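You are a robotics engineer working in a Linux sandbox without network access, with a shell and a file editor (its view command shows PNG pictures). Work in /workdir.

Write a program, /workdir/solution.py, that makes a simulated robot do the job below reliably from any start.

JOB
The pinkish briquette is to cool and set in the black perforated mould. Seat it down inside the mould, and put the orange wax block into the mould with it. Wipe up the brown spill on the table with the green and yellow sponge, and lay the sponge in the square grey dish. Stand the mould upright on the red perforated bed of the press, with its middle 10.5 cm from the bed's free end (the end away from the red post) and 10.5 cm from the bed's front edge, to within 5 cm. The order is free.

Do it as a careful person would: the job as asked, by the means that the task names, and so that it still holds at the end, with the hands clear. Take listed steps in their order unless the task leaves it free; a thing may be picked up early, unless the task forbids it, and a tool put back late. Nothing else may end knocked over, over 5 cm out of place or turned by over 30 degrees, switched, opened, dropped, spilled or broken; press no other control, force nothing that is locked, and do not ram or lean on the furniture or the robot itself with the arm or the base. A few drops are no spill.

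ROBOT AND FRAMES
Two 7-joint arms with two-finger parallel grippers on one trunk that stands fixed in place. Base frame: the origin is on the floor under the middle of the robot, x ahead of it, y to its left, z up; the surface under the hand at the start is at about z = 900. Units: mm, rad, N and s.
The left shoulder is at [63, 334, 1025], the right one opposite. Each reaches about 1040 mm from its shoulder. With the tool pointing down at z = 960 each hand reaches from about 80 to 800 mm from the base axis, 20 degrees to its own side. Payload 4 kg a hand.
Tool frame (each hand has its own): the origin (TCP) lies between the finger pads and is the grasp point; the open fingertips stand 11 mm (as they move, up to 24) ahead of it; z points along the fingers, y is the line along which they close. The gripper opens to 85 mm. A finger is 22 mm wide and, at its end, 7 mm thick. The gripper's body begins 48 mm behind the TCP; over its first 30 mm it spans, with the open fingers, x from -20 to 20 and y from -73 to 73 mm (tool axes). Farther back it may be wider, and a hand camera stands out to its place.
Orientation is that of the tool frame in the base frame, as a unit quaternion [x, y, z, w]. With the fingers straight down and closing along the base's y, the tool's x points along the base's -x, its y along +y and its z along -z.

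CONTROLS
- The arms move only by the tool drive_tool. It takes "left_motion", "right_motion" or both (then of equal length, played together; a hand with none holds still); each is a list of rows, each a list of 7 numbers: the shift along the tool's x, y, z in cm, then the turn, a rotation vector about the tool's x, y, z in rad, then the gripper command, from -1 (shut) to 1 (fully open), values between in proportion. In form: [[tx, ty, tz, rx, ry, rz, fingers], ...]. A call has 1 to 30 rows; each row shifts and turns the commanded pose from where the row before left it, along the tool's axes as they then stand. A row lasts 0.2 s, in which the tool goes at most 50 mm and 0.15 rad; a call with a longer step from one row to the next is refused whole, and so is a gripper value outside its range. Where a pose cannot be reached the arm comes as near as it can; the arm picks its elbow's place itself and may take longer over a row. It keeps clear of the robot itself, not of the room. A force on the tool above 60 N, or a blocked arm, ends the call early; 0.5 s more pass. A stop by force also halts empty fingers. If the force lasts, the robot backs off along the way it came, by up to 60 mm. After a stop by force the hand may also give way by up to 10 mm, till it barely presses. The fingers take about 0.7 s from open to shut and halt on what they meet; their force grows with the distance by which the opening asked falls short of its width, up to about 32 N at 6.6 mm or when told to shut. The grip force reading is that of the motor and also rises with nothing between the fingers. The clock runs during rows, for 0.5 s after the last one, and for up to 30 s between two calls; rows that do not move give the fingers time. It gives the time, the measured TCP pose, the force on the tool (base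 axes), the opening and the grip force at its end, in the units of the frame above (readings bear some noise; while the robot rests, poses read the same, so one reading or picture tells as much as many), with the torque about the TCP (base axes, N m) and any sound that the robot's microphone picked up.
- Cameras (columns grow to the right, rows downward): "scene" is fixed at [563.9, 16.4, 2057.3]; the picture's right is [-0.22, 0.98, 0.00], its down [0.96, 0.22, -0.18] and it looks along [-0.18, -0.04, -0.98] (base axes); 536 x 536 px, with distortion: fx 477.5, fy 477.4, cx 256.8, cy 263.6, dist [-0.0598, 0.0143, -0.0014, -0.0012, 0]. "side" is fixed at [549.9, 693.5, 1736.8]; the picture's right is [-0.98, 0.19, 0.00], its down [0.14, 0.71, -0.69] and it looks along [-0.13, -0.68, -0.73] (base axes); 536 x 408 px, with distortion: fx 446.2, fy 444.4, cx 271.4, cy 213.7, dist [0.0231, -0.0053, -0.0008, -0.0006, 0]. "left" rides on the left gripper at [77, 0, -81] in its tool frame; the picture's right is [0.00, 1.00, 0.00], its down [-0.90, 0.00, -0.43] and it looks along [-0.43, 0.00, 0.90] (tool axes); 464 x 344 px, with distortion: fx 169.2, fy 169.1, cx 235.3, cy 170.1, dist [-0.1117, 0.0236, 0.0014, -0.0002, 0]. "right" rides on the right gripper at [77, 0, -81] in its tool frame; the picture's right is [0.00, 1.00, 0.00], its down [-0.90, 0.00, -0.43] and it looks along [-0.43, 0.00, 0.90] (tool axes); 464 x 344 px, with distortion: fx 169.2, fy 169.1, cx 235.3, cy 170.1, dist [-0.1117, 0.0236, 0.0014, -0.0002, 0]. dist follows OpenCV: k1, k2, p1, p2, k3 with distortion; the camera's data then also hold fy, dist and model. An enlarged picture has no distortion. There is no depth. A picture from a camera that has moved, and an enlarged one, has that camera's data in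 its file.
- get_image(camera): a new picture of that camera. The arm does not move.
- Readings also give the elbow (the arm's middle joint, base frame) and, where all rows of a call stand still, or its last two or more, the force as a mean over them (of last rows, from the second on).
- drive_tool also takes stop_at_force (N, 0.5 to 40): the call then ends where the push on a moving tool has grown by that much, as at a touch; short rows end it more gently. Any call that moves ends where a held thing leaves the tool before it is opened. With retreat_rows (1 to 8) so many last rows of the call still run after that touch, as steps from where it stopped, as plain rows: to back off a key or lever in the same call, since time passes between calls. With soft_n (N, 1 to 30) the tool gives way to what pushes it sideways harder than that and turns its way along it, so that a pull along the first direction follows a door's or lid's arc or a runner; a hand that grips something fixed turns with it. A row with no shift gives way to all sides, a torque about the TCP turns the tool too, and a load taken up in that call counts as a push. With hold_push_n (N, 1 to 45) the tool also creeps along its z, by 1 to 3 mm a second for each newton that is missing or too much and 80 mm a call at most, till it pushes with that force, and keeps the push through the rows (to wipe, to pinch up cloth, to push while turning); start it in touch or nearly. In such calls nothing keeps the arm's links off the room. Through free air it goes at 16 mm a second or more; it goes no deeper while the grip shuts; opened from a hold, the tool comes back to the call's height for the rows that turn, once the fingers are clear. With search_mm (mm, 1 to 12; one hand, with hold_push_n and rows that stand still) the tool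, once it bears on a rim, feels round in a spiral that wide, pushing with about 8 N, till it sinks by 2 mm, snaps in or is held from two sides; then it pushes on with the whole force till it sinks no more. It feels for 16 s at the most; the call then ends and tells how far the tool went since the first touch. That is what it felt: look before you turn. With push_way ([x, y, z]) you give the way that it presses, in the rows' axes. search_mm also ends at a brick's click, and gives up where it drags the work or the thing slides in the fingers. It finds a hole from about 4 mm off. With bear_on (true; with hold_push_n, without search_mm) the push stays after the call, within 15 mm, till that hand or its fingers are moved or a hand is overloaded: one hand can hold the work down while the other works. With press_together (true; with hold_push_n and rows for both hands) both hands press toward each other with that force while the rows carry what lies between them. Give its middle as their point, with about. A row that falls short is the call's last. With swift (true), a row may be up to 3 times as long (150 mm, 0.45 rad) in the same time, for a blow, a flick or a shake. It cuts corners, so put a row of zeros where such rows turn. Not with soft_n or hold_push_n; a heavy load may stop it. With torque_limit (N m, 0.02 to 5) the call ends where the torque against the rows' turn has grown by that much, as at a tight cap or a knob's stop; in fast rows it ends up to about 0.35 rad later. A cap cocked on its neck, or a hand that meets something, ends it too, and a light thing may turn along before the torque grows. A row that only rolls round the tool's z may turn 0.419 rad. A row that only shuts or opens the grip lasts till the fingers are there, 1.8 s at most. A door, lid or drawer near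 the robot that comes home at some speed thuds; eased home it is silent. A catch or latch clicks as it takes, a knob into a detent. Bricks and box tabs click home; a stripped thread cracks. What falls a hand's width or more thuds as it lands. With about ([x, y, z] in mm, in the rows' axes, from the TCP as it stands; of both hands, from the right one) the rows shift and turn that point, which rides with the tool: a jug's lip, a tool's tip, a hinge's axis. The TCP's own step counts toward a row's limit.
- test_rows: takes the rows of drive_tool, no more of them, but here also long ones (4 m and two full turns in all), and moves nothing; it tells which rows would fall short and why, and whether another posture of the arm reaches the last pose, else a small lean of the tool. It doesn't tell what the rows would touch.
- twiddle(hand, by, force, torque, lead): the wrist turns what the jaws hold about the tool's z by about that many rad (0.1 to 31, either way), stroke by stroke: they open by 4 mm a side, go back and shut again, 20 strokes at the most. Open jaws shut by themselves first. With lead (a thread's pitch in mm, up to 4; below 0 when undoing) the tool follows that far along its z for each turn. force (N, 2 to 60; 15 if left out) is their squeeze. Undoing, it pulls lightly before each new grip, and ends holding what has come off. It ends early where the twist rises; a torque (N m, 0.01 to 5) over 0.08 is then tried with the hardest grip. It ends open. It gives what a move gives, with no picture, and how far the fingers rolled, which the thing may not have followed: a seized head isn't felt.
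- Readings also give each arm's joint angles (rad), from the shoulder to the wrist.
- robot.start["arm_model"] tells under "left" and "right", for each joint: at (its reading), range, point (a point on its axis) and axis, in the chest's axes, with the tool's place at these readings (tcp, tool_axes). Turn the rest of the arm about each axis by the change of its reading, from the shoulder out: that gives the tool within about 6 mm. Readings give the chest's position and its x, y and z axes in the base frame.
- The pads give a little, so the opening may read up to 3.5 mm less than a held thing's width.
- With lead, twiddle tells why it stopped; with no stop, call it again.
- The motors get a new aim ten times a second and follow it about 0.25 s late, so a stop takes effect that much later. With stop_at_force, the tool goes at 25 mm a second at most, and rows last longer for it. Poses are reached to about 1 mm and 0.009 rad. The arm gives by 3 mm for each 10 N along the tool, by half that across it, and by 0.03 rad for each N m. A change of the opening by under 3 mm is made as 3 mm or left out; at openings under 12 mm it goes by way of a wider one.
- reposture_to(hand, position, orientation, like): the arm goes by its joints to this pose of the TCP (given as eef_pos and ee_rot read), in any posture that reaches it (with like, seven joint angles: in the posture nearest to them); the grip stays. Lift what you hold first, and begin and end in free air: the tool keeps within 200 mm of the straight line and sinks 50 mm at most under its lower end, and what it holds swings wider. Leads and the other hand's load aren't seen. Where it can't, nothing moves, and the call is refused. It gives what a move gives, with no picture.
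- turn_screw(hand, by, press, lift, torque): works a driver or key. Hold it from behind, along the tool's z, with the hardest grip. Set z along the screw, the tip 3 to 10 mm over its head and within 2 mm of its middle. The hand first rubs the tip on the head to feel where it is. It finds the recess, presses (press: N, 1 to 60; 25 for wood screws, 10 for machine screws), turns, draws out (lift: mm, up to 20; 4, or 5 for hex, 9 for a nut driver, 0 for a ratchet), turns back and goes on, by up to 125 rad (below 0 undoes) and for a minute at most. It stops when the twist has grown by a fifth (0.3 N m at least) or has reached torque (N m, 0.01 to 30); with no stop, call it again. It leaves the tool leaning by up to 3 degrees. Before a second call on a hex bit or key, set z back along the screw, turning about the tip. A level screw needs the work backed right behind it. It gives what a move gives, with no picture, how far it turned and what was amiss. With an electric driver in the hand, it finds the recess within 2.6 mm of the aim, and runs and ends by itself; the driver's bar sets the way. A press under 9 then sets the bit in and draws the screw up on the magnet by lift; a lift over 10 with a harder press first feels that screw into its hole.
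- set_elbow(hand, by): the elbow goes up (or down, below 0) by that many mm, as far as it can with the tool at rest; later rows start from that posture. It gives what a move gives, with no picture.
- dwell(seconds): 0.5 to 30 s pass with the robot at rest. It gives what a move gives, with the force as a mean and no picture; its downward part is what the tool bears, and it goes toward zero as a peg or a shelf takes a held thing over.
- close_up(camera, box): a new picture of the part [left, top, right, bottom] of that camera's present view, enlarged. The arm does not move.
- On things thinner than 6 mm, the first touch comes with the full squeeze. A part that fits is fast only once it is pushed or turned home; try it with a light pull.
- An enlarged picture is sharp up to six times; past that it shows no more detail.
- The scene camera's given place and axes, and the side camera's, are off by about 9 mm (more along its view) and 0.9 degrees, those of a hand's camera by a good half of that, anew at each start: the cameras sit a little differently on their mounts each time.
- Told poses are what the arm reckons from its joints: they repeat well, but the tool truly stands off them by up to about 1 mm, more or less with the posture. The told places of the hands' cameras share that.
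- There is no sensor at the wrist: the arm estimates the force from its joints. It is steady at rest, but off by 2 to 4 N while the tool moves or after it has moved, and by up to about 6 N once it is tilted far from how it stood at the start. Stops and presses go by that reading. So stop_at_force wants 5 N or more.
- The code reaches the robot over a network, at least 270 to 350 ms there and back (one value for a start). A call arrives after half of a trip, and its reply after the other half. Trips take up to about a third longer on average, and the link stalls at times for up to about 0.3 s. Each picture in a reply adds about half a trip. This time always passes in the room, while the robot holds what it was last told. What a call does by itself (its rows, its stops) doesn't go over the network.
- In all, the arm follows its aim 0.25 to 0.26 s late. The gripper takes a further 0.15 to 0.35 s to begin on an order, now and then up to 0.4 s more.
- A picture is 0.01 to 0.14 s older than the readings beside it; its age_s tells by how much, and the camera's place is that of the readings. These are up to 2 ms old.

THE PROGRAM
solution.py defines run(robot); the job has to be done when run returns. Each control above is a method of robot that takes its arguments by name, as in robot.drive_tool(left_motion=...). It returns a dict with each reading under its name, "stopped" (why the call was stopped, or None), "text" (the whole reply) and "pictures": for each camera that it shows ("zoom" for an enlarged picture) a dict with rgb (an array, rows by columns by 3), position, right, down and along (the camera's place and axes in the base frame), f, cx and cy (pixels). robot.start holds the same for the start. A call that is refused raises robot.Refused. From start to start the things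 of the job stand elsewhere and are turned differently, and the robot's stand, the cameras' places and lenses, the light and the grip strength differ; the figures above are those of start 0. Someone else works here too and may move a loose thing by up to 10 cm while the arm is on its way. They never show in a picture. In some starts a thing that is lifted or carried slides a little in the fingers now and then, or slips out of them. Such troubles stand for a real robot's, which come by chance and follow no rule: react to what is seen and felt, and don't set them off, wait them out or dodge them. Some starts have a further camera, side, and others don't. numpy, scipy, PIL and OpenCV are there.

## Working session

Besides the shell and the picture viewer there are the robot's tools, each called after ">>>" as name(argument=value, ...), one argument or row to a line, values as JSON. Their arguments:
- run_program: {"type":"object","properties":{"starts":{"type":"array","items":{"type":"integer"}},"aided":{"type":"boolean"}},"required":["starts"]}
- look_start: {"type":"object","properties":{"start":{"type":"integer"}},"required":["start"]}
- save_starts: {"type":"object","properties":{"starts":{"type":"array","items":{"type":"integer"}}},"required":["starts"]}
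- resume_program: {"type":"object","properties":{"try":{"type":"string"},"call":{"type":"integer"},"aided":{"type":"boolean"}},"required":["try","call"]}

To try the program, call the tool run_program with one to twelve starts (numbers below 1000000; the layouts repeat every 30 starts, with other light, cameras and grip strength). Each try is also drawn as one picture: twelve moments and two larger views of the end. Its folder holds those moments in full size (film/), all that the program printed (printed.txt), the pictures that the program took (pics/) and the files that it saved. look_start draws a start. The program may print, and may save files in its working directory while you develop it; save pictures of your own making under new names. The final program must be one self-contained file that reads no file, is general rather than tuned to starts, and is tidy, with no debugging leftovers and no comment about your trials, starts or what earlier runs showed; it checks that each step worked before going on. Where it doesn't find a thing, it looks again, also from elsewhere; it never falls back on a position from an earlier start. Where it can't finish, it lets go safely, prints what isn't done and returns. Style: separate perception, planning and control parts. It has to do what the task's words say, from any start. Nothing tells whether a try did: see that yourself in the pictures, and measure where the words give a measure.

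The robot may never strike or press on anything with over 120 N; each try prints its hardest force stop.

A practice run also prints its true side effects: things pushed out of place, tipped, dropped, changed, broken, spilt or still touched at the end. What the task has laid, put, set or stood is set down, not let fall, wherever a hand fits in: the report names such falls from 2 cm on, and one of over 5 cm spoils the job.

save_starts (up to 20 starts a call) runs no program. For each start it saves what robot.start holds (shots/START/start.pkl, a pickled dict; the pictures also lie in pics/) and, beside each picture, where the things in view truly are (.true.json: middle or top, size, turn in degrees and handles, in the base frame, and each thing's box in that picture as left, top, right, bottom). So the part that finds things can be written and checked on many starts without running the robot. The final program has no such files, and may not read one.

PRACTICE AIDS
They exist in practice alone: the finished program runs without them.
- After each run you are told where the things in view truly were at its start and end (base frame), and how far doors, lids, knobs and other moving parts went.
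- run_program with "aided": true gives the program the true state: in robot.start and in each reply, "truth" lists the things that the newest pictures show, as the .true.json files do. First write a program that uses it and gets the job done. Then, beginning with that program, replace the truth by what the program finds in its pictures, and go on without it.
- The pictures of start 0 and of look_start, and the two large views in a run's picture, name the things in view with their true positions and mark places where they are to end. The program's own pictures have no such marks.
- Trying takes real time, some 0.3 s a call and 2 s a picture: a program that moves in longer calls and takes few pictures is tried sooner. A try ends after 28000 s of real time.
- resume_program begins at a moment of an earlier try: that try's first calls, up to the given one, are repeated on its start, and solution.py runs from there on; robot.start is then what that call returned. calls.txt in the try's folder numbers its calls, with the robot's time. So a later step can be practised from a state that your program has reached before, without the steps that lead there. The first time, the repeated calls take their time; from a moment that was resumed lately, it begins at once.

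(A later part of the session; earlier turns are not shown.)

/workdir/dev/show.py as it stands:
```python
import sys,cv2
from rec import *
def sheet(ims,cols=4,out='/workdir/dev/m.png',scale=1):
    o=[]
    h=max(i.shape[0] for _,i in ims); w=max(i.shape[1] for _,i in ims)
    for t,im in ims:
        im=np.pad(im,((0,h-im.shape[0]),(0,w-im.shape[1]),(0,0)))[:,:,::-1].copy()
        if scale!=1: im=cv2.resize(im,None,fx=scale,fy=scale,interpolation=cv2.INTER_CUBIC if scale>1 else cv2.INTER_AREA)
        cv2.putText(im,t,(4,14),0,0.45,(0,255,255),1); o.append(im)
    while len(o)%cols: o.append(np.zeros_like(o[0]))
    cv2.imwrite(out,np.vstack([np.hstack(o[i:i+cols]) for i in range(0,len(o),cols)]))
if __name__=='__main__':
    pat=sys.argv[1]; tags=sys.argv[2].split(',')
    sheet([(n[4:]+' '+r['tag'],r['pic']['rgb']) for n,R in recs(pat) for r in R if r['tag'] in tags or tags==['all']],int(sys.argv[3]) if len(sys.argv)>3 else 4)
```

```bash
cd /workdir; ls runs | tail -8; ls runs/012_start32; grep -vE 'refine' runs/012_start32/log.txt | cut -c1-210 | head -230
```

```text
011_start36
011_start37
011_start38
011_start40
011_start41
011_start43
012_start30
012_start32
calls.txt
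film
film.png
log.txt
pics
printed.txt
rec2.pkl
solution.py
> calibrate 
   #1 picture right rec 0
   #2 t=4 r rows 13  p [ 349.8 -225.  1180.2] h 90 F [-0.6, -0.5, -0.4] open 85.2 0.0 q [ 0.2 -0.1  0.3  1.6 -0.4  1.6  1.6] 
   #3 t=5 r rows 2  p [ 350.  -225.  1180.3] h 90 F [-0.5, -0.2, -0.4] open 85.2 0.1 q [ 0.2 -0.1  0.3  1.6 -0.4  1.6  1.6] 
   #4 picture right rec 1
   #5 t=8 r rows 9  p [ 379.7 -224.4 1150.2] h 30 F [-1.2, -0.3, 0.6] open 85.2 0.0 q [0.3 0.1 0.  1.4 0.  1.7 0.2] 
   #6 t=9 r rows 2  p [ 379.7 -224.4 1150.2] h 30 F [-0.7, 0.3, 0.4] open 85.2 0.0 q [0.3 0.1 0.  1.4 0.  1.7 0.2] 
   #7 picture right rec 2
   #8 t=14 r rows 15  p [ 349.6 -285.5 1169.6] h -80 F [-0.7, 0.6, -1.6] open 85.2 0.0 q [ 0.3 -0.  -0.1  1.5  0.2  1.7 -1.8] 
   #9 t=15 r rows 2  p [ 349.6 -285.4 1169.6] h -80 F [-0.6, 0.5, -1.6] open 85.2 0.1 q [ 0.3 -0.  -0.1  1.5  0.2  1.7 -1.8] 
   #10 picture right rec 3
   #11 t=18 r rows 10  p [ 400.4 -224.7 1179.9] h -20 F [-1.4, -1.6, -1.9] open 85.2 0.0 q [ 0.6 -0.2 -0.3  2.   0.8  1.2 -1.5] 
   #12 t=19 r rows 2  p [ 400.3 -224.9 1179.8] h -20 F [-1.2, -1.6, -1.8] open 85.2 0.1 q [ 0.6 -0.2 -0.3  2.   0.8  1.2 -1.5] 
   #13 picture right rec 4
   #14 t=21 r rows 5  p [ 420.4 -189.7 1180.1] h 10 F [0.0, -0.4, -1.5] open 85.2 0.0 q [ 1.2 -0.2  0.5  1.7  0.4  1.2 -0.6] 
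   #15 t=23 r rows 2  p [ 420.4 -190.2 1180. ] h 10 F [-0.3, -0.4, -1.5] open 85.2 0.1 q [ 1.2 -0.2  0.5  1.7  0.4  1.2 -0.6] 
   #16 picture right rec 5
   #17 t=26 r rows 12  p [ 279.4 -450.7 1200.1] h 90 F [-0.8, -0.4, -0.4] open 85.2 0.0 q [ 1.4 -0.6  0.8  1.5  0.5  2.   1.1] 
mount [-0.7 -4.5 -1.6 -0.2 -0.2 -0.4]
> calibrate 
   #18 picture left rec 6
   #19 t=33 l rows 13  p [ 349.4  225.2 1179.6] h -90 F [-0.7, -1.3, -0.2] open 85.2 0.0 q [ 0.  -0.1  0.1  1.6 -0.4  1.6  1.6] 
   #20 t=34 l rows 2  p [ 349.6  225.1 1179.7] h 270 F [-0.7, -1.5, -0.2] open 85.2 0.1 q [ 0.  -0.1  0.1  1.6 -0.4  1.6  1.6] 
   #21 picture left rec 7
   #22 t=37 l rows 9  p [ 380.2  225.4 1149.8] h -30 F [-1.4, -0.8, 0.2] open 85.2 0.1 q [ 0.2  0.1 -0.2  1.4  0.   1.7  0.2] 
   #23 t=38 l rows 2  p [ 380.2  225.7 1149.8] h -30 F [-1.3, -0.6, 0.1] open 85.2 0.0 q [ 0.2  0.1 -0.2  1.4  0.   1.7  0.2] 
   #24 picture left rec 8
   #25 t=43 l rows 15  p [ 350.2  284.6 1170.6] h 80 F [-1.4, -0.8, -0.4] open 85.2 0.0 q [ 0.2 -0.  -0.2  1.5  0.3  1.7 -1.8] 
   #26 t=45 l rows 2  p [ 350.2  284.5 1170.6] h 80 F [-1.4, -0.8, -0.3] open 85.2 0.1 q [ 0.2 -0.  -0.2  1.5  0.3  1.7 -1.8] 
   #27 picture left rec 9
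   #28 t=48 l rows 10  p [ 399.6  224.7 1180.3] h 20 F [0.1, 0.7, -0.2] open 85.2 0.0 q [ 0.4 -0.2 -0.4  2.   0.8  1.2 -1.4] 
   #29 t=50 l rows 2  p [ 399.6  224.8 1179.7] h 20 F [0.1, 0.6, 0.1] open 85.2 0.1 q [ 0.4 -0.2 -0.4  2.   0.8  1.2 -1.4] 
   #30 picture left rec 10
   #31 t=52 l rows 5  p [ 420.5  189.7 1180.3] h -10 F [-1.5, 1.1, -0.3] open 85.2 0.1 q [ 1.  -0.2  0.4  1.7  0.3  1.1 -0.5] 
   #32 t=53 l rows 2  p [ 420.6  189.9 1180.4] h -10 F [-1.4, 0.8, -0.2] open 85.2 0.1 q [ 1.  -0.2  0.4  1.7  0.3  1.1 -0.5] 
   #33 picture left rec 11
   #34 t=57 l rows 12  p [ 280.1  450.8 1199.9] h 270 F [0.1, 0.2, -2.8] open 85.2 0.0 q [ 1.3 -0.6  0.9  1.5  0.5  2.   1.2] 
mount [ 2.4  1.2 -6.1 -0.3  0.2 -0.2]
> inspect_press 
< inspect_press  stand_the_mould
> stand_the_mould 
> take mould
> hover mould
> find mould
> examine mould
   #35 t=68 l rows 10  p [ 411.7   98.1 1107. ] h 269 F [-0.5, 1.4, -1.3] open 85.2 0.0 q [ 2.4 -0.4  1.7  1.6  0.   1.2  1. ] 
   #36 t=69 l rows 1  p [ 411.2   98.3 1110.6] h 269 F [0.0, 1.0, -2.3] open 85.2 0.1 q [ 2.3 -0.4  1.7  1.6  0.   1.2  1. ] 
   #37 t=70 l rows 2  p [ 411.3   98.3 1110.5] h 269 F [0.0, 1.0, -2.2] open 85.2 0.1 q [ 2.3 -0.4  1.7  1.6  0.   1.2  1. ] 
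   #38 picture left rec 12
< examine mould mould [412.1  74.2 950. ] yaw 89.0 ERR [ 1.6 -0.   0. ] -0.0 tilt 0
< find mould mould [412.1  74.2 950. ] yaw 89.0 ERR [ 1.6 -0.   0. ] -0.0 tilt 0
   #39 t=73 l rows 2  p [ 411.3   98.3 1110.5] h 269 F [0.0, 0.8, -2.3] open 25.6 0.0 q [ 2.3 -0.4  1.7  1.6  0.   1.2  1. ] 
   #40 t=74 l rows 2  p [ 458.7   74.1 1110. ] h 269 F [-1.2, 1.2, -0.4] open 25.6 0.0 q [ 2.5 -0.5  1.8  1.5  0.1  1.2  1. ] 
   #41 t=76 l rows 2  p [ 458.4   74.5 1046.1] h 269 F [-0.8, 1.1, 0.5] open 25.6 0.0 q [ 2.5 -0.6  1.8  1.7  0.1  1.   1. ] 
> lies_still mould
   #42 t=77 l rows 2  p [ 458.3   74.7 1046.2] h 269 F [-1.0, 1.3, 0.4] open 25.6 0.1 q [ 2.5 -0.6  1.8  1.7  0.1  1.   1. ] 
   #43 picture left rec 13
< lies_still mould True
< hover mould mould [412.1  74.2 950. ] yaw 89.0 ERR [ 1.6 -0.   0. ] -0.0 tilt 0
> lower 
   #44 t=78 l rows 1  p [ 458.4   74.7 1046.3] h 269 F [-0.6, 1.4, -0.9] open 25.6 0.1 q [ 2.5 -0.6  1.9  1.7  0.1  1.   1. ] 
   #45 t=82 l rows 16 {'stop_at_force': 8} p [457.9  73.8 981.4] h 269 F [-1.7, 0.3, -1.0] open 25.6 0.1 q [ 2.6 -0.6  1.9  1.8  0.1  0.8  1. ] 
   #46 t=84 l rows 2  p [457.8  73.7 981.4] h 269 F [-1.9, 0.6, -1.1] open 4.0 40.0 q [ 2.6 -0.6  1.9  1.8  0.2  0.8  1. ] 
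   #47 t=86 l rows 2  p [ 458.4   74.8 1007.1] h 269 F [-0.9, -0.6, -11.1] open 4.0 40.2 q [ 2.5 -0.6  1.9  1.8  0.1  0.9  1. ] 
> set_down 
   #48 t=87 l rows 3  p [ 459.    75.  1065.3] h 269 F [-0.7, 0.4, -9.9] open 4.0 40.0 q [ 2.5 -0.5  1.8  1.6  0.1  1.1  1. ] 
   #49 t=91 l rows 13  p [ 503.7  219.6 1065.1] h -0 F [-1.1, -0.8, -8.3] open 4.0 39.7 q [ 2.3 -0.1  1.9  1.9  0.3  0.8 -0.5] 
   #50 t=94 l rows 13  p [ 774.6  219.6 1064.5] h 0 F [-0.9, -0.2, -7.3] open 4.0 39.8 q [ 2.9 -0.8  2.3  1.   0.8  1.1 -0.6] 
   #51 t=96 l rows 1  p [ 773.6  218.8 1062.3] h 0 F [-0.2, -0.5, -8.2] open 4.0 40.1 q [ 2.9 -0.8  2.3  1.   0.8  1.1 -0.6] 
> lower 
   #52 t=97 l rows 1  p [ 773.4  218.9 1061.2] h -0 F [-0.8, -0.8, -9.2] open 4.0 40.2 q [ 2.9 -0.8  2.3  1.   0.9  1.1 -0.6] 
   #53 t=100 l rows 13 {'stop_at_force': 12} p [ 774.2  219.  1036.1] h -0 F [0.3, 0.1, -3.7] open 4.0 39.8 q [ 2.9 -0.8  2.3  1.1  0.9  1.  -0.6] STOP stopped in row 10 (left hand): the force on the tool chang
> let_go 
   #54 t=103 l rows 2  p [ 774.6  219.3 1036. ] h -0 F [0.9, -0.8, 0.4] open 24.8 0.0 q [ 2.9 -0.8  2.3  1.1  0.9  1.  -0.6] 
   #55 t=104 l rows 2  p [ 773.8  218.3 1089. ] h -0 F [0.6, 0.4, -0.7] open 24.8 0.1 q [ 2.9 -0.8  2.2  0.9  0.9  1.2 -0.5] 
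   #56 t=106 l rows 2  p [ 774.   218.3 1088.5] h -0 F [0.1, 0.4, -0.5] open 85.2 0.0 q [ 2.9 -0.8  2.2  0.9  0.9  1.2 -0.5] 
> inspect_press 
> find mould
> examine mould
   #57 t=107 l rows 1  p [ 773.4  218.1 1110.1] h -0 F [0.9, 0.0, -0.9] open 85.2 0.1 q [ 3.  -0.8  2.2  0.9  0.8  1.3 -0.5] 
   #58 t=108 l rows 2  p [ 749.9  173.4 1111.5] h -0 F [-1.1, 0.8, 0.2] open 85.2 0.1 q [ 3.1 -0.8  2.2  0.8  0.9  1.4 -0.5] 
   #59 t=110 l rows 2  p [ 749.9  173.4 1111.6] h -0 F [-1.2, 0.8, 0.3] open 85.2 0.1 q [ 3.1 -0.8  2.2  0.8  0.9  1.4 -0.5] 
   #60 picture left rec 14
< examine mould mould [774.9 172.2 995. ] yaw 179.8 ERR [0.1 0.8 0. ] -0.2 tilt 0
< find mould mould [774.9 172.2 995. ] yaw 179.8 ERR [0.1 0.8 0. ] -0.2 tilt 0
   #61 t=112 l rows 2  p [ 749.9  173.4 1111.6] h -0 F [-1.2, 0.7, 0.4] open 85.2 0.2 q [ 3.1 -0.8  2.2  0.8  0.9  1.4 -0.5] 
   #62 picture left rec 15
< inspect_press  seat_the_briquette
> seat_the_briquette 
> take briquette
> hover briquette
> find briquette
> examine briquette
   #63 t=115 l rows 7  p [ 505.7  172.3 1111.2] h -0 F [-0.5, 0.2, 0.0] open 85.2 0.2 q [ 2.5 -0.2  1.8  1.7  0.5  1.1 -0.8] 
   #64 t=117 l rows 8  p [ 383.3  277.5 1079.3] h 56 F [1.0, 0.3, 0.8] open 85.2 0.0 q [ 2.3  0.2  1.9  1.9  0.3  1.2 -1.4] 
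   #65 t=118 l rows 1  p [ 382.8  277.1 1067.5] h 56 F [0.3, 1.4, 0.5] open 85.2 0.1 q [ 2.3  0.2  1.9  1.9  0.3  1.2 -1.4] 
   #66 t=119 l rows 2  p [ 382.9  277.2 1067.6] h 56 F [0.3, 1.3, 0.6] open 85.2 0.0 q [ 2.3  0.2  1.9  1.9  0.3  1.2 -1.4] 
   #67 picture left rec 16
< examine briquette briquette [398.9 297.8 928.5] yaw 56.1 ERR [-0.2 -0.   0.5] 0.1 tilt 0
< find briquette briquette [398.9 297.8 928.5] yaw 56.1 ERR [-0.2 -0.   0.5] 0.1 tilt 0
   #68 t=121 l rows 2  p [ 398.6  296.7 1067.2] h 56 F [-0.7, -1.0, 1.0] open 85.2 0.1 q [ 2.1  0.2  1.7  2.   0.4  1.1 -1.6] 
   #69 t=122 l rows 2  p [399.3 296.6 993.1] h 56 F [0.6, 0.1, -0.2] open 85.2 0.0 q [ 1.8  0.3  1.4  2.1  0.4  0.8 -1.6] 
> lies_still briquette
   #70 t=124 l rows 2  p [399.  296.2 992.8] h 56 F [1.2, 0.1, -0.6] open 85.2 0.1 q [ 1.8  0.3  1.4  2.1  0.4  0.8 -1.6] 
   #71 picture left rec 17
< lies_still briquette True
< hover briquette briquette [398.9 297.8 928.5] yaw 56.1 ERR [-0.2 -0.   0.5] 0.1 tilt 0
> lower 
   #72 t=125 l rows 1  p [397.9 297.4 992.9] h 56 F [1.7, 0.4, 0.3] open 85.2 0.0 q [ 1.8  0.3  1.4  2.1  0.4  0.8 -1.6] 
   #73 t=128 l rows 11 {'stop_at_force': 8} p [398.2 295.4 950.7] h 56 F [-0.7, 0.2, 1.1] open 85.2 0.0 q [ 1.6  0.4  1.3  2.2  0.3  0.7 -1.6] 
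   #74 t=130 l rows 2  p [397.7 295.4 951. ] h 56 F [-1.4, 1.9, 1.7] open 80.0 42.3 q [ 1.6  0.4  1.3  2.2  0.3  0.7 -1.6] 
   #75 t=131 l rows 2  p [398.4 296.4 976. ] h 56 F [0.8, 0.1, -8.5] open 80.0 42.8 q [ 1.7  0.4  1.4  2.2  0.3  0.8 -1.6] 
   #76 t=133 l rows 2  p [ 397.9  296.1 1008.2] h 56 F [-0.2, -0.2, -8.7] open 80.0 42.3 q [ 1.8  0.3  1.5  2.1  0.4  0.9 -1.6] 
   #77 t=135 l rows 8  p [ 505.3  171.9 1008.6] h -0 F [-0.8, -0.2, -7.5] open 80.0 43.1 q [ 1.3  0.2  0.9  2.1  0.3  0.4 -0.7] 
   #78 t=137 l rows 6  p [ 505.3  173.1 1121.4] h -0 F [0.5, -0.3, -8.2] open 80.0 43.0 q [ 1.4 -0.   0.9  1.8  0.4  0.8 -0.7] 
   #79 t=141 l rows 13  p [ 772.6  172.5 1120.4] h -0 F [-0.4, 0.6, -7.5] open 80.0 42.7 q [ 0.6  0.7  0.7  1.  -0.4  1.  -0. ] 
> lower 
   #80 t=142 l rows 1  p [ 772.5  171.5 1121.1] h 0 F [-0.9, 0.9, -7.1] open 80.0 42.0 q [ 0.6  0.7  0.7  1.  -0.4  1.  -0. ] 
   #81 t=147 l rows 19 {'stop_at_force': 6} p [ 772.8  172.4 1061.5] h -0 F [0.4, 0.2, -2.2] open 80.0 42.1 q [ 0.6  0.7  0.7  1.1 -0.4  0.9  0. ] STOP stopped in row 18 (left hand): the force on the tool chang
> let_go 
   #82 t=149 l rows 2  p [ 773.2  172.1 1060.2] h -0 F [0.1, -1.0, 0.1] open 85.2 0.0 q [ 0.6  0.7  0.7  1.1 -0.4  0.9  0. ] 
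   #83 t=150 l rows 1  p [ 772.4  171.7 1093.5] h -0 F [0.0, -0.4, -0.3] open 85.2 0.1 q [ 0.6  0.7  0.7  1.  -0.4  1.  -0. ] 
> inspect_press 
> find mould
> examine mould
   #84 t=151 l rows 1  p [ 772.7  171.9 1100.9] h -0 F [-0.9, -0.4, -1.1] open 85.2 0.1 q [ 0.6  0.7  0.7  1.  -0.4  1.  -0. ] 
   #85 t=152 l rows 2  p [ 749.9  171.8 1099.3] h -0 F [1.1, 0.7, 0.4] open 85.2 0.1 q [ 0.5  0.7  0.7  0.8 -0.4  1.3 -0.1] 
   #86 t=153 l rows 2  p [ 750.   171.9 1099.5] h -0 F [0.9, 0.5, 0.2] open 85.2 0.1 q [ 0.5  0.7  0.7  0.8 -0.4  1.3 -0.1] 
   #87 picture left rec 18
< examine mould mould [774.7 169.  995. ] yaw 179.5 ERR [0.3 0.  0. ] -0.5 tilt 0
< find mould mould [774.7 169.  995. ] yaw 179.5 ERR [0.3 0.  0. ] -0.5 tilt 0
   #88 t=155 l rows 2  p [ 750.   171.9 1099.5] h -0 F [0.9, 0.5, 0.2] open 85.2 0.1 q [ 0.5  0.7  0.7  0.8 -0.4  1.3 -0.1] 
   #89 picture left rec 19
< inspect_press  add_the_wax
> add_the_wax 
> take wax block
> hover wax block
> find wax block
> examine wax block
   #90 t=158 l rows 7  p [ 505.5  171.8 1099.3] h -0 F [-0.1, 2.0, 0.5] open 85.2 0.0 q [ 1.2  0.1  0.8  1.7  0.1  1.  -0.4] 
   #91 t=162 l rows 13  p [ 506.2  224.5 1080.2] h 90 F [-0.3, -1.9, 0.9] open 85.2 0.1 q [ 1.1  0.6  1.1  1.2 -0.1  1.6 -1.6] 
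   #92 t=163 l rows 3  p [ 589.1  225.4 1079.3] h 90 F [-2.3, 0.2, 0.0] open 85.2 0.0 q [ 0.8  0.8  1.   0.9 -0.2  1.7 -1.6] 
   #93 t=165 l rows 2  p [ 589.4  224.  1032.7] h 90 F [-0.8, -1.2, -0.1] open 85.2 0.2 q [ 0.8  0.8  1.   1.  -0.2  1.6 -1.6] 
   #94 t=166 l rows 2  p [ 589.4  224.  1033. ] h 90 F [-0.9, -1.0, -0.4] open 85.2 0.1 q [ 0.8  0.8  1.   1.  -0.2  1.6 -1.6] 
   #95 picture left rec 20
< examine wax block wax block [590.5 248.6 911. ] yaw 91.2 ERR [1.4 0.5 0. ] 1.2 tilt 0
< find wax block wax block [590.5 248.6 911. ] yaw 91.2 ERR [1.4 0.5 0. ] 1.2 tilt 0
   #96 t=168 l rows 2  p [ 589.4  224.  1033. ] h 90 F [-0.9, -1.1, -0.5] open 60.4 0.0 q [ 0.8  0.8  1.   1.  -0.2  1.6 -1.6] 
   #97 t=169 l rows 1  p [ 591.2  240.7 1033.5] h 91 F [0.0, -0.7, 0.3] open 60.4 0.1 q [ 0.8  0.8  1.   1.  -0.2  1.6 -1.6] 
   #98 t=170 l rows 2  p [589.6 241.4 965.5] h 91 F [-0.1, 1.2, -0.5] open 60.4 0.1 q [ 0.9  0.9  1.   1.2 -0.2  1.4 -1.6] 
> lies_still wax block
   #99 t=172 l rows 2  p [589.6 241.4 965.9] h 91 F [-0.3, 1.0, -1.0] open 60.4 0.0 q [ 0.9  0.9  1.   1.2 -0.2  1.4 -1.6] 
   #100 picture left rec 21
< lies_still wax block True
< hover wax block wax block [590.5 248.6 911. ] yaw 91.2 ERR [1.4 0.5 0. ] 1.2 tilt 0
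> lower 
   #101 t=173 l rows 1  p [590.9 240.6 965.8] h 91 F [-0.9, 1.4, -0.6] open 60.4 0.1 q [ 0.9  0.9  1.   1.2 -0.2  1.5 -1.6] 
   #102 t=176 l rows 10 {'stop_at_force': 8} p [590.4 241.7 928.8] h 91 F [0.2, -1.7, -0.8] open 60.4 0.1 q [ 0.9  1.   1.   1.2 -0.2  1.4 -1.6] 
   #103 t=178 l rows 2  p [591.3 241.3 929.5] h 91 F [-0.3, -0.5, -0.8] open 35.2 42.8 q [ 0.9  1.   1.   1.2 -0.2  1.4 -1.6] 
   #104 t=179 l rows 2  p [590.9 241.3 954.3] h 91 F [0.0, -0.9, -3.8] open 35.2 42.5 q [ 0.9  0.9  1.   1.2 -0.2  1.4 -1.6] 
> hover mould
> find mould
> examine mould
   #105 t=180 l rows 2  p [590.5 241.4 987.4] h 91 F [-0.5, 0.6, -2.5] open 35.2 42.3 q [ 0.9  0.9  1.   1.1 -0.2  1.5 -1.6] 
   #106 t=182 l rows 4  p [505.7 240.6 987.1] h 91 F [0.5, -1.3, -0.7] open 35.2 43.4 q [ 1.1  0.8  1.1  1.5 -0.1  1.4 -1.6] 
   #107 t=185 l rows 13  p [506.  169.4 987.7] h -1 F [-0.5, 1.8, -0.5] open 35.2 42.6 q [ 1.   0.2  0.7  2.   0.1  0.6 -0.4] 
   #108 t=187 l rows 6  p [ 505.8  169.1 1099.8] h -0 F [-1.8, 0.4, -2.2] open 35.2 43.0 q [ 1.   0.1  0.7  1.7  0.1  1.  -0.4] 
   #109 t=190 l rows 12  p [ 750.   170.6 1099.3] h -0 F [-0.6, 1.3, -1.4] open 35.2 43.2 q [ 0.5  0.7  0.6  0.8 -0.3  1.3 -0.1] 
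   #110 t=191 l rows 2  p [ 749.7  170.4 1099.5] h -0 F [-0.7, 1.2, -1.3] open 35.2 42.4 q [ 0.5  0.7  0.6  0.8 -0.3  1.3 -0.1] 
   #111 picture left rec 22
< examine mould mould [775.3 168.9 995. ] yaw 179.1 ERR [-0.3  0.1  0. ] -0.9 tilt 0
< find mould mould [775.3 168.9 995. ] yaw 179.1 ERR [-0.3  0.1  0. ] -0.9 tilt 0
   #112 t=193 l rows 1  p [ 768.2  169.1 1100. ] h -1 F [-1.5, 1.4, -0.8] open 35.2 42.8 q [ 0.5  0.7  0.6  0.9 -0.4  1.1 -0.1] 
> lies_still mould
   #113 t=194 l rows 2  p [ 768.2  169.1 1099.6] h -1 F [-1.5, 1.4, -0.8] open 35.2 43.0 q [ 0.5  0.7  0.6  0.9 -0.4  1.1 -0.1] 
   #114 picture left rec 23
< lies_still mould True
< hover mould mould [775.3 168.9 995. ] yaw 179.1 ERR [-0.3  0.1  0. ] -0.9 tilt 0
> set_down 
> lower 
   #115 t=196 l rows 1  p [ 768.8  168.1 1098.8] h -1 F [-1.6, 1.2, -0.3] open 35.2 42.3 q [ 0.5  0.7  0.6  0.9 -0.4  1.1 -0.1] 
   #116 t=201 l rows 20 {'stop_at_force': 6} p [ 768.1  168.6 1035.6] h -1 F [-1.9, -0.2, 1.4] open 35.2 42.7 q [ 0.6  0.7  0.6  1.1 -0.4  0.9 -0. ] STOP stopped in row 19 (left hand): the force on the tool cha
> let_go 
   #117 t=202 l rows 2  p [ 768.2  168.6 1035.5] h -1 F [-1.6, -0.3, 0.8] open 47.5 0.0 q [ 0.5  0.7  0.6  1.1 -0.4  0.9 -0. ] 
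   #118 t=204 l rows 1  p [ 767.9  168.8 1062.5] h -1 F [-1.0, -0.7, -0.8] open 47.5 0.1 q [ 0.5  0.7  0.6  1.  -0.3  1.  -0. ] 
   #119 t=205 l rows 2  p [ 767.7  168.5 1062.4] h -1 F [-1.0, -0.6, -0.8] open 85.2 0.0 q [ 0.5  0.7  0.6  1.  -0.3  1.  -0. ] 
> inspect_press 
> find mould
> examine mould
   #120 t=206 l rows 1  p [ 768.1  169.3 1099.4] h -1 F [0.0, -0.1, 0.9] open 85.2 0.0 q [ 0.5  0.7  0.6  0.9 -0.3  1.1 -0.1] 
   #121 t=208 l rows 1  p [ 750.3  168.8 1100.6] h -1 F [0.6, 0.0, 0.4] open 85.2 0.0 q [ 0.5  0.7  0.6  0.8 -0.3  1.3 -0.1] 
   #122 t=209 l rows 2  p [ 750.4  169.  1100.8] h -1 F [0.7, 0.0, 0.4] open 85.2 0.1 q [ 0.5  0.7  0.6  0.8 -0.3  1.3 -0.1] 
   #123 picture left rec 24
< examine mould mould [774.8 168.6 995. ] yaw 179.7 ERR [0.2 0.4 0. ] -0.3 tilt 0
< find mould mould [774.8 168.6 995. ] yaw 179.7 ERR [0.2 0.4 0. ] -0.3 tilt 0
   #124 t=211 l rows 2  p [ 750.4  169.  1100.9] h -1 F [0.6, 0.1, 0.4] open 85.2 0.0 q [ 0.5  0.7  0.6  0.8 -0.3  1.3 -0.1] 
   #125 picture left rec 25
< inspect_press  seat_the_briquette
> seat_the_briquette 
> take briquette
> hover briquette
> find briquette
> examine briquette
   #126 t=212 l rows 1  p [ 742.9  171.5 1100.3] h -6 F [1.3, 0.1, -1.1] open 85.2 0.1 q [ 0.5  0.7  0.5  0.8 -0.3  1.2  0. ] 
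   #127 t=213 l rows 1  p [ 742.5  172.3 1061.1] h -6 F [-1.0, -0.6, 0.2] open 85.2 0.1 q [ 0.5  0.7  0.5  1.  -0.3  1.1  0. ] 
   #128 t=215 l rows 2  p [ 742.5  172.4 1061.5] h -6 F [-1.0, -0.6, 0.9] open 85.2 0.0 q [ 0.5  0.7  0.5  1.  -0.3  1.1  0. ] 
   #129 picture left rec 26
   #130 t=216 l rows 1  p [ 742.4  172.1 1079.6] h -6 F [-0.3, 0.4, -0.8] open 85.2 0.1 q [ 0.5  0.7  0.5  0.9 -0.3  1.2  0. ] 
   #131 t=219 l rows 6  p [ 505.4  172.5 1080.6] h -6 F [0.0, 0.3, -0.6] open 85.2 0.1 q [ 1.   0.1  0.6  1.7  0.1  0.9 -0.3] 
   #132 t=222 l rows 12  p [ 279.4  449.9 1081.3] h 270 F [-0.4, 0.3, -0.8] open 85.2 0.1 q [ 0.7 -0.3  0.9  1.9  0.3  1.5  1.7] 
   #133 t=223 l rows 3  p [ 281.3  449.9 1199.6] h 270 F [-2.3, 1.4, -2.1] open 85.2 0.2 q [ 0.7 -0.3  0.8  1.5  0.2  1.8  1.7] 
   #134 picture scene rec 27
   #135 picture side rec 28
   #136 t=227 l rows 6  p [ 351.2  224.3 1179.7] h -90 F [-0.6, 0.6, -1.0] open 85.2 0.2 q [ 0.8 -0.1  0.8  1.6 -0.4  1.6  1.5] 
   #137 t=228 l rows 2  p [ 350.6  224.8 1179.9] h -90 F [-1.0, 0.6, -0.5] open 85.2 0.0 q [ 0.8 -0.1  0.8  1.6 -0.4  1.6  1.5] 
   #138 picture left rec 29
   #139 t=231 l rows 9  p [ 380.4  225.1 1150.4] h -30 F [-0.8, 0.2, -0.4] open 85.2 0.1 q [ 0.8  0.1  0.5  1.4 -0.   1.7  0.3] 
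   #140 t=232 l rows 2  p [ 380.3  224.9 1150.2] h -30 F [-1.2, 0.1, -0.3] open 85.2 0.0 q [ 0.8  0.1  0.5  1.4 -0.   1.7  0.3] 
   #141 picture left rec 30
   #142 t=236 l rows 15  p [ 349.9  284.9 1150.7] h 80 F [-0.1, -1.4, -1.4] open 85.2 0.0 q [ 0.8 -0.   0.4  1.6  0.3  1.6 -1.8] 
   #143 t=238 l rows 1  p [ 350.5  284.7 1169.4] h 80 F [-0.9, 1.5, -2.5] open 85.2 0.0 q [ 0.8 -0.   0.4  1.5  0.3  1.7 -1.8] 
   #144 t=239 l rows 2  p [ 350.4  284.8 1169.1] h 80 F [-1.0, 1.6, -2.4] open 85.2 0.1 q [ 0.8 -0.   0.4  1.5  0.3  1.7 -1.8] 
   #145 picture left rec 31
   #146 t=242 l rows 10  p [ 399.7  224.8 1169.3] h 20 F [-1.1, 1.9, 0.0] open 85.2 0.1 q [ 1.1 -0.2  0.1  2.   0.9  1.3 -1.6] 
   #147 t=243 l rows 1  p [ 399.8  225.7 1180.4] h 20 F [-0.1, -0.1, -1.4] open 85.2 0.1 q [ 1.1 -0.2  0.1  2.   0.9  1.3 -1.6] 
   #148 t=244 l rows 2  p [ 399.9  225.4 1180.1] h 20 F [-0.1, 0.0, -1.5] open 85.2 0.0 q [ 1.1 -0.2  0.1  2.   0.9  1.3 -1.6] 
   #149 picture left rec 32
   #150 t=246 l rows 5  p [ 420.4  189.5 1180. ] h -10 F [-0.4, 0.8, 0.1] open 85.2 0.0 q [ 1.4 -0.3  0.6  1.7  0.5  1.2 -0.6] 
   #151 t=248 l rows 2  p [ 420.2  190.  1179.8] h -10 F [-0.6, 0.9, 0.2] open 85.2 0.1 q [ 1.4 -0.3  0.6  1.7  0.5  1.2 -0.7] 
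   #152 picture left rec 33
```

View /workdir/runs/012_start32/film.png

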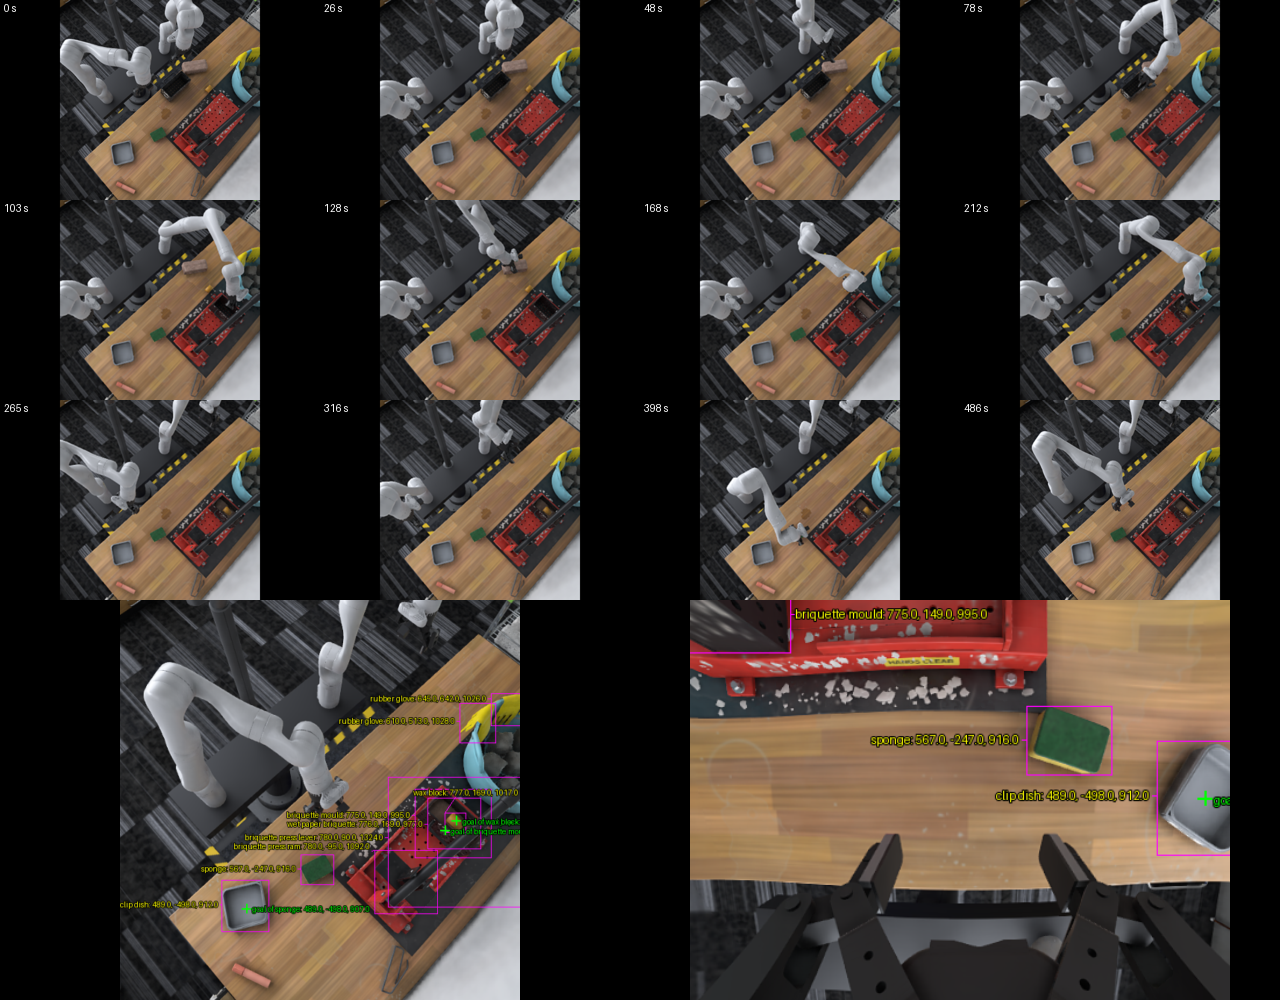

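```bash
cd /workdir/dev; python3 r2.py 012_start32 15,19,25 p; cat /workdir/runs/012_start32/printed.txt | tail -30 | cut -c1-300
```

```text
           ~^^^^^^^^^^^^^
  File "solution.py", line 1107, in inspect_table
    dish = bench.find(arm, DISH)
  File "solution.py", line 1249, in g
    try: r=f(self,*a,**k)
           ~^^^^^^^^^^^^^
  File "solution.py", line 950, in find
    self.places[thing] = lead and self.examine(arm, lead)
                                  ~~~~~~~~~~~~^^^^^^^^^^^
  File "solution.py", line 1249, in g
    try: r=f(self,*a,**k)
           ~^^^^^^^^^^^^^
  File "solution.py", line 939, in examine
    self.travel(arm, look_pose(box, self.heading_for(arm, box), arm.load))
                                    ~~~~~~~~~~~~~~~~^^^^^^^^^^
  File "solution.py", line 934, in heading_for
    return choose_heading(arm.side, box, poses, others + [self.press.head], self.tub)
  File "solution.py", line 728, in choose_heading
    return min(headings, key=lambda heading: 0.1 * abs(heading + 8 * OUTWARD[side])
               + sum(awkwardness(side, pose, boxes, cloud) for pose in poses_for(heading)))
  File "solution.py", line 729, in <lambda>
    + sum(awkwardness(side, pose, boxes, cloud) for pose in poses_for(heading)))
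                                                            ~~~~~~~~~^^^^^^^^^
  File "solution.py", line 929, in poses
    final = arm.load.standing(box.centre, heading, box.bottom) if arm.load else grasp_pose(box, heading)
                                                                                ~~~~~~~~~~^^^^^^^^^^^^^^
  File "solution.py", line 700, in grasp_pose
    grip = GRIPS[box.thing]
           ~~~~~^^^^^^^^^^^
KeyError: Thing(name='dish', size=(130, 130, 25), rounding=4, colours=[((-0.36, -0.17), (0.24, 0.46), (-1.0, 0.6))], edge_colours=None, content_colours=[((-1.05, -0.45), (-0.35, 0.15), (-1.3, 0.2)), ((-0.5, -0.08), (-2.5, -0.2), (-1.2, 0.9))])
```

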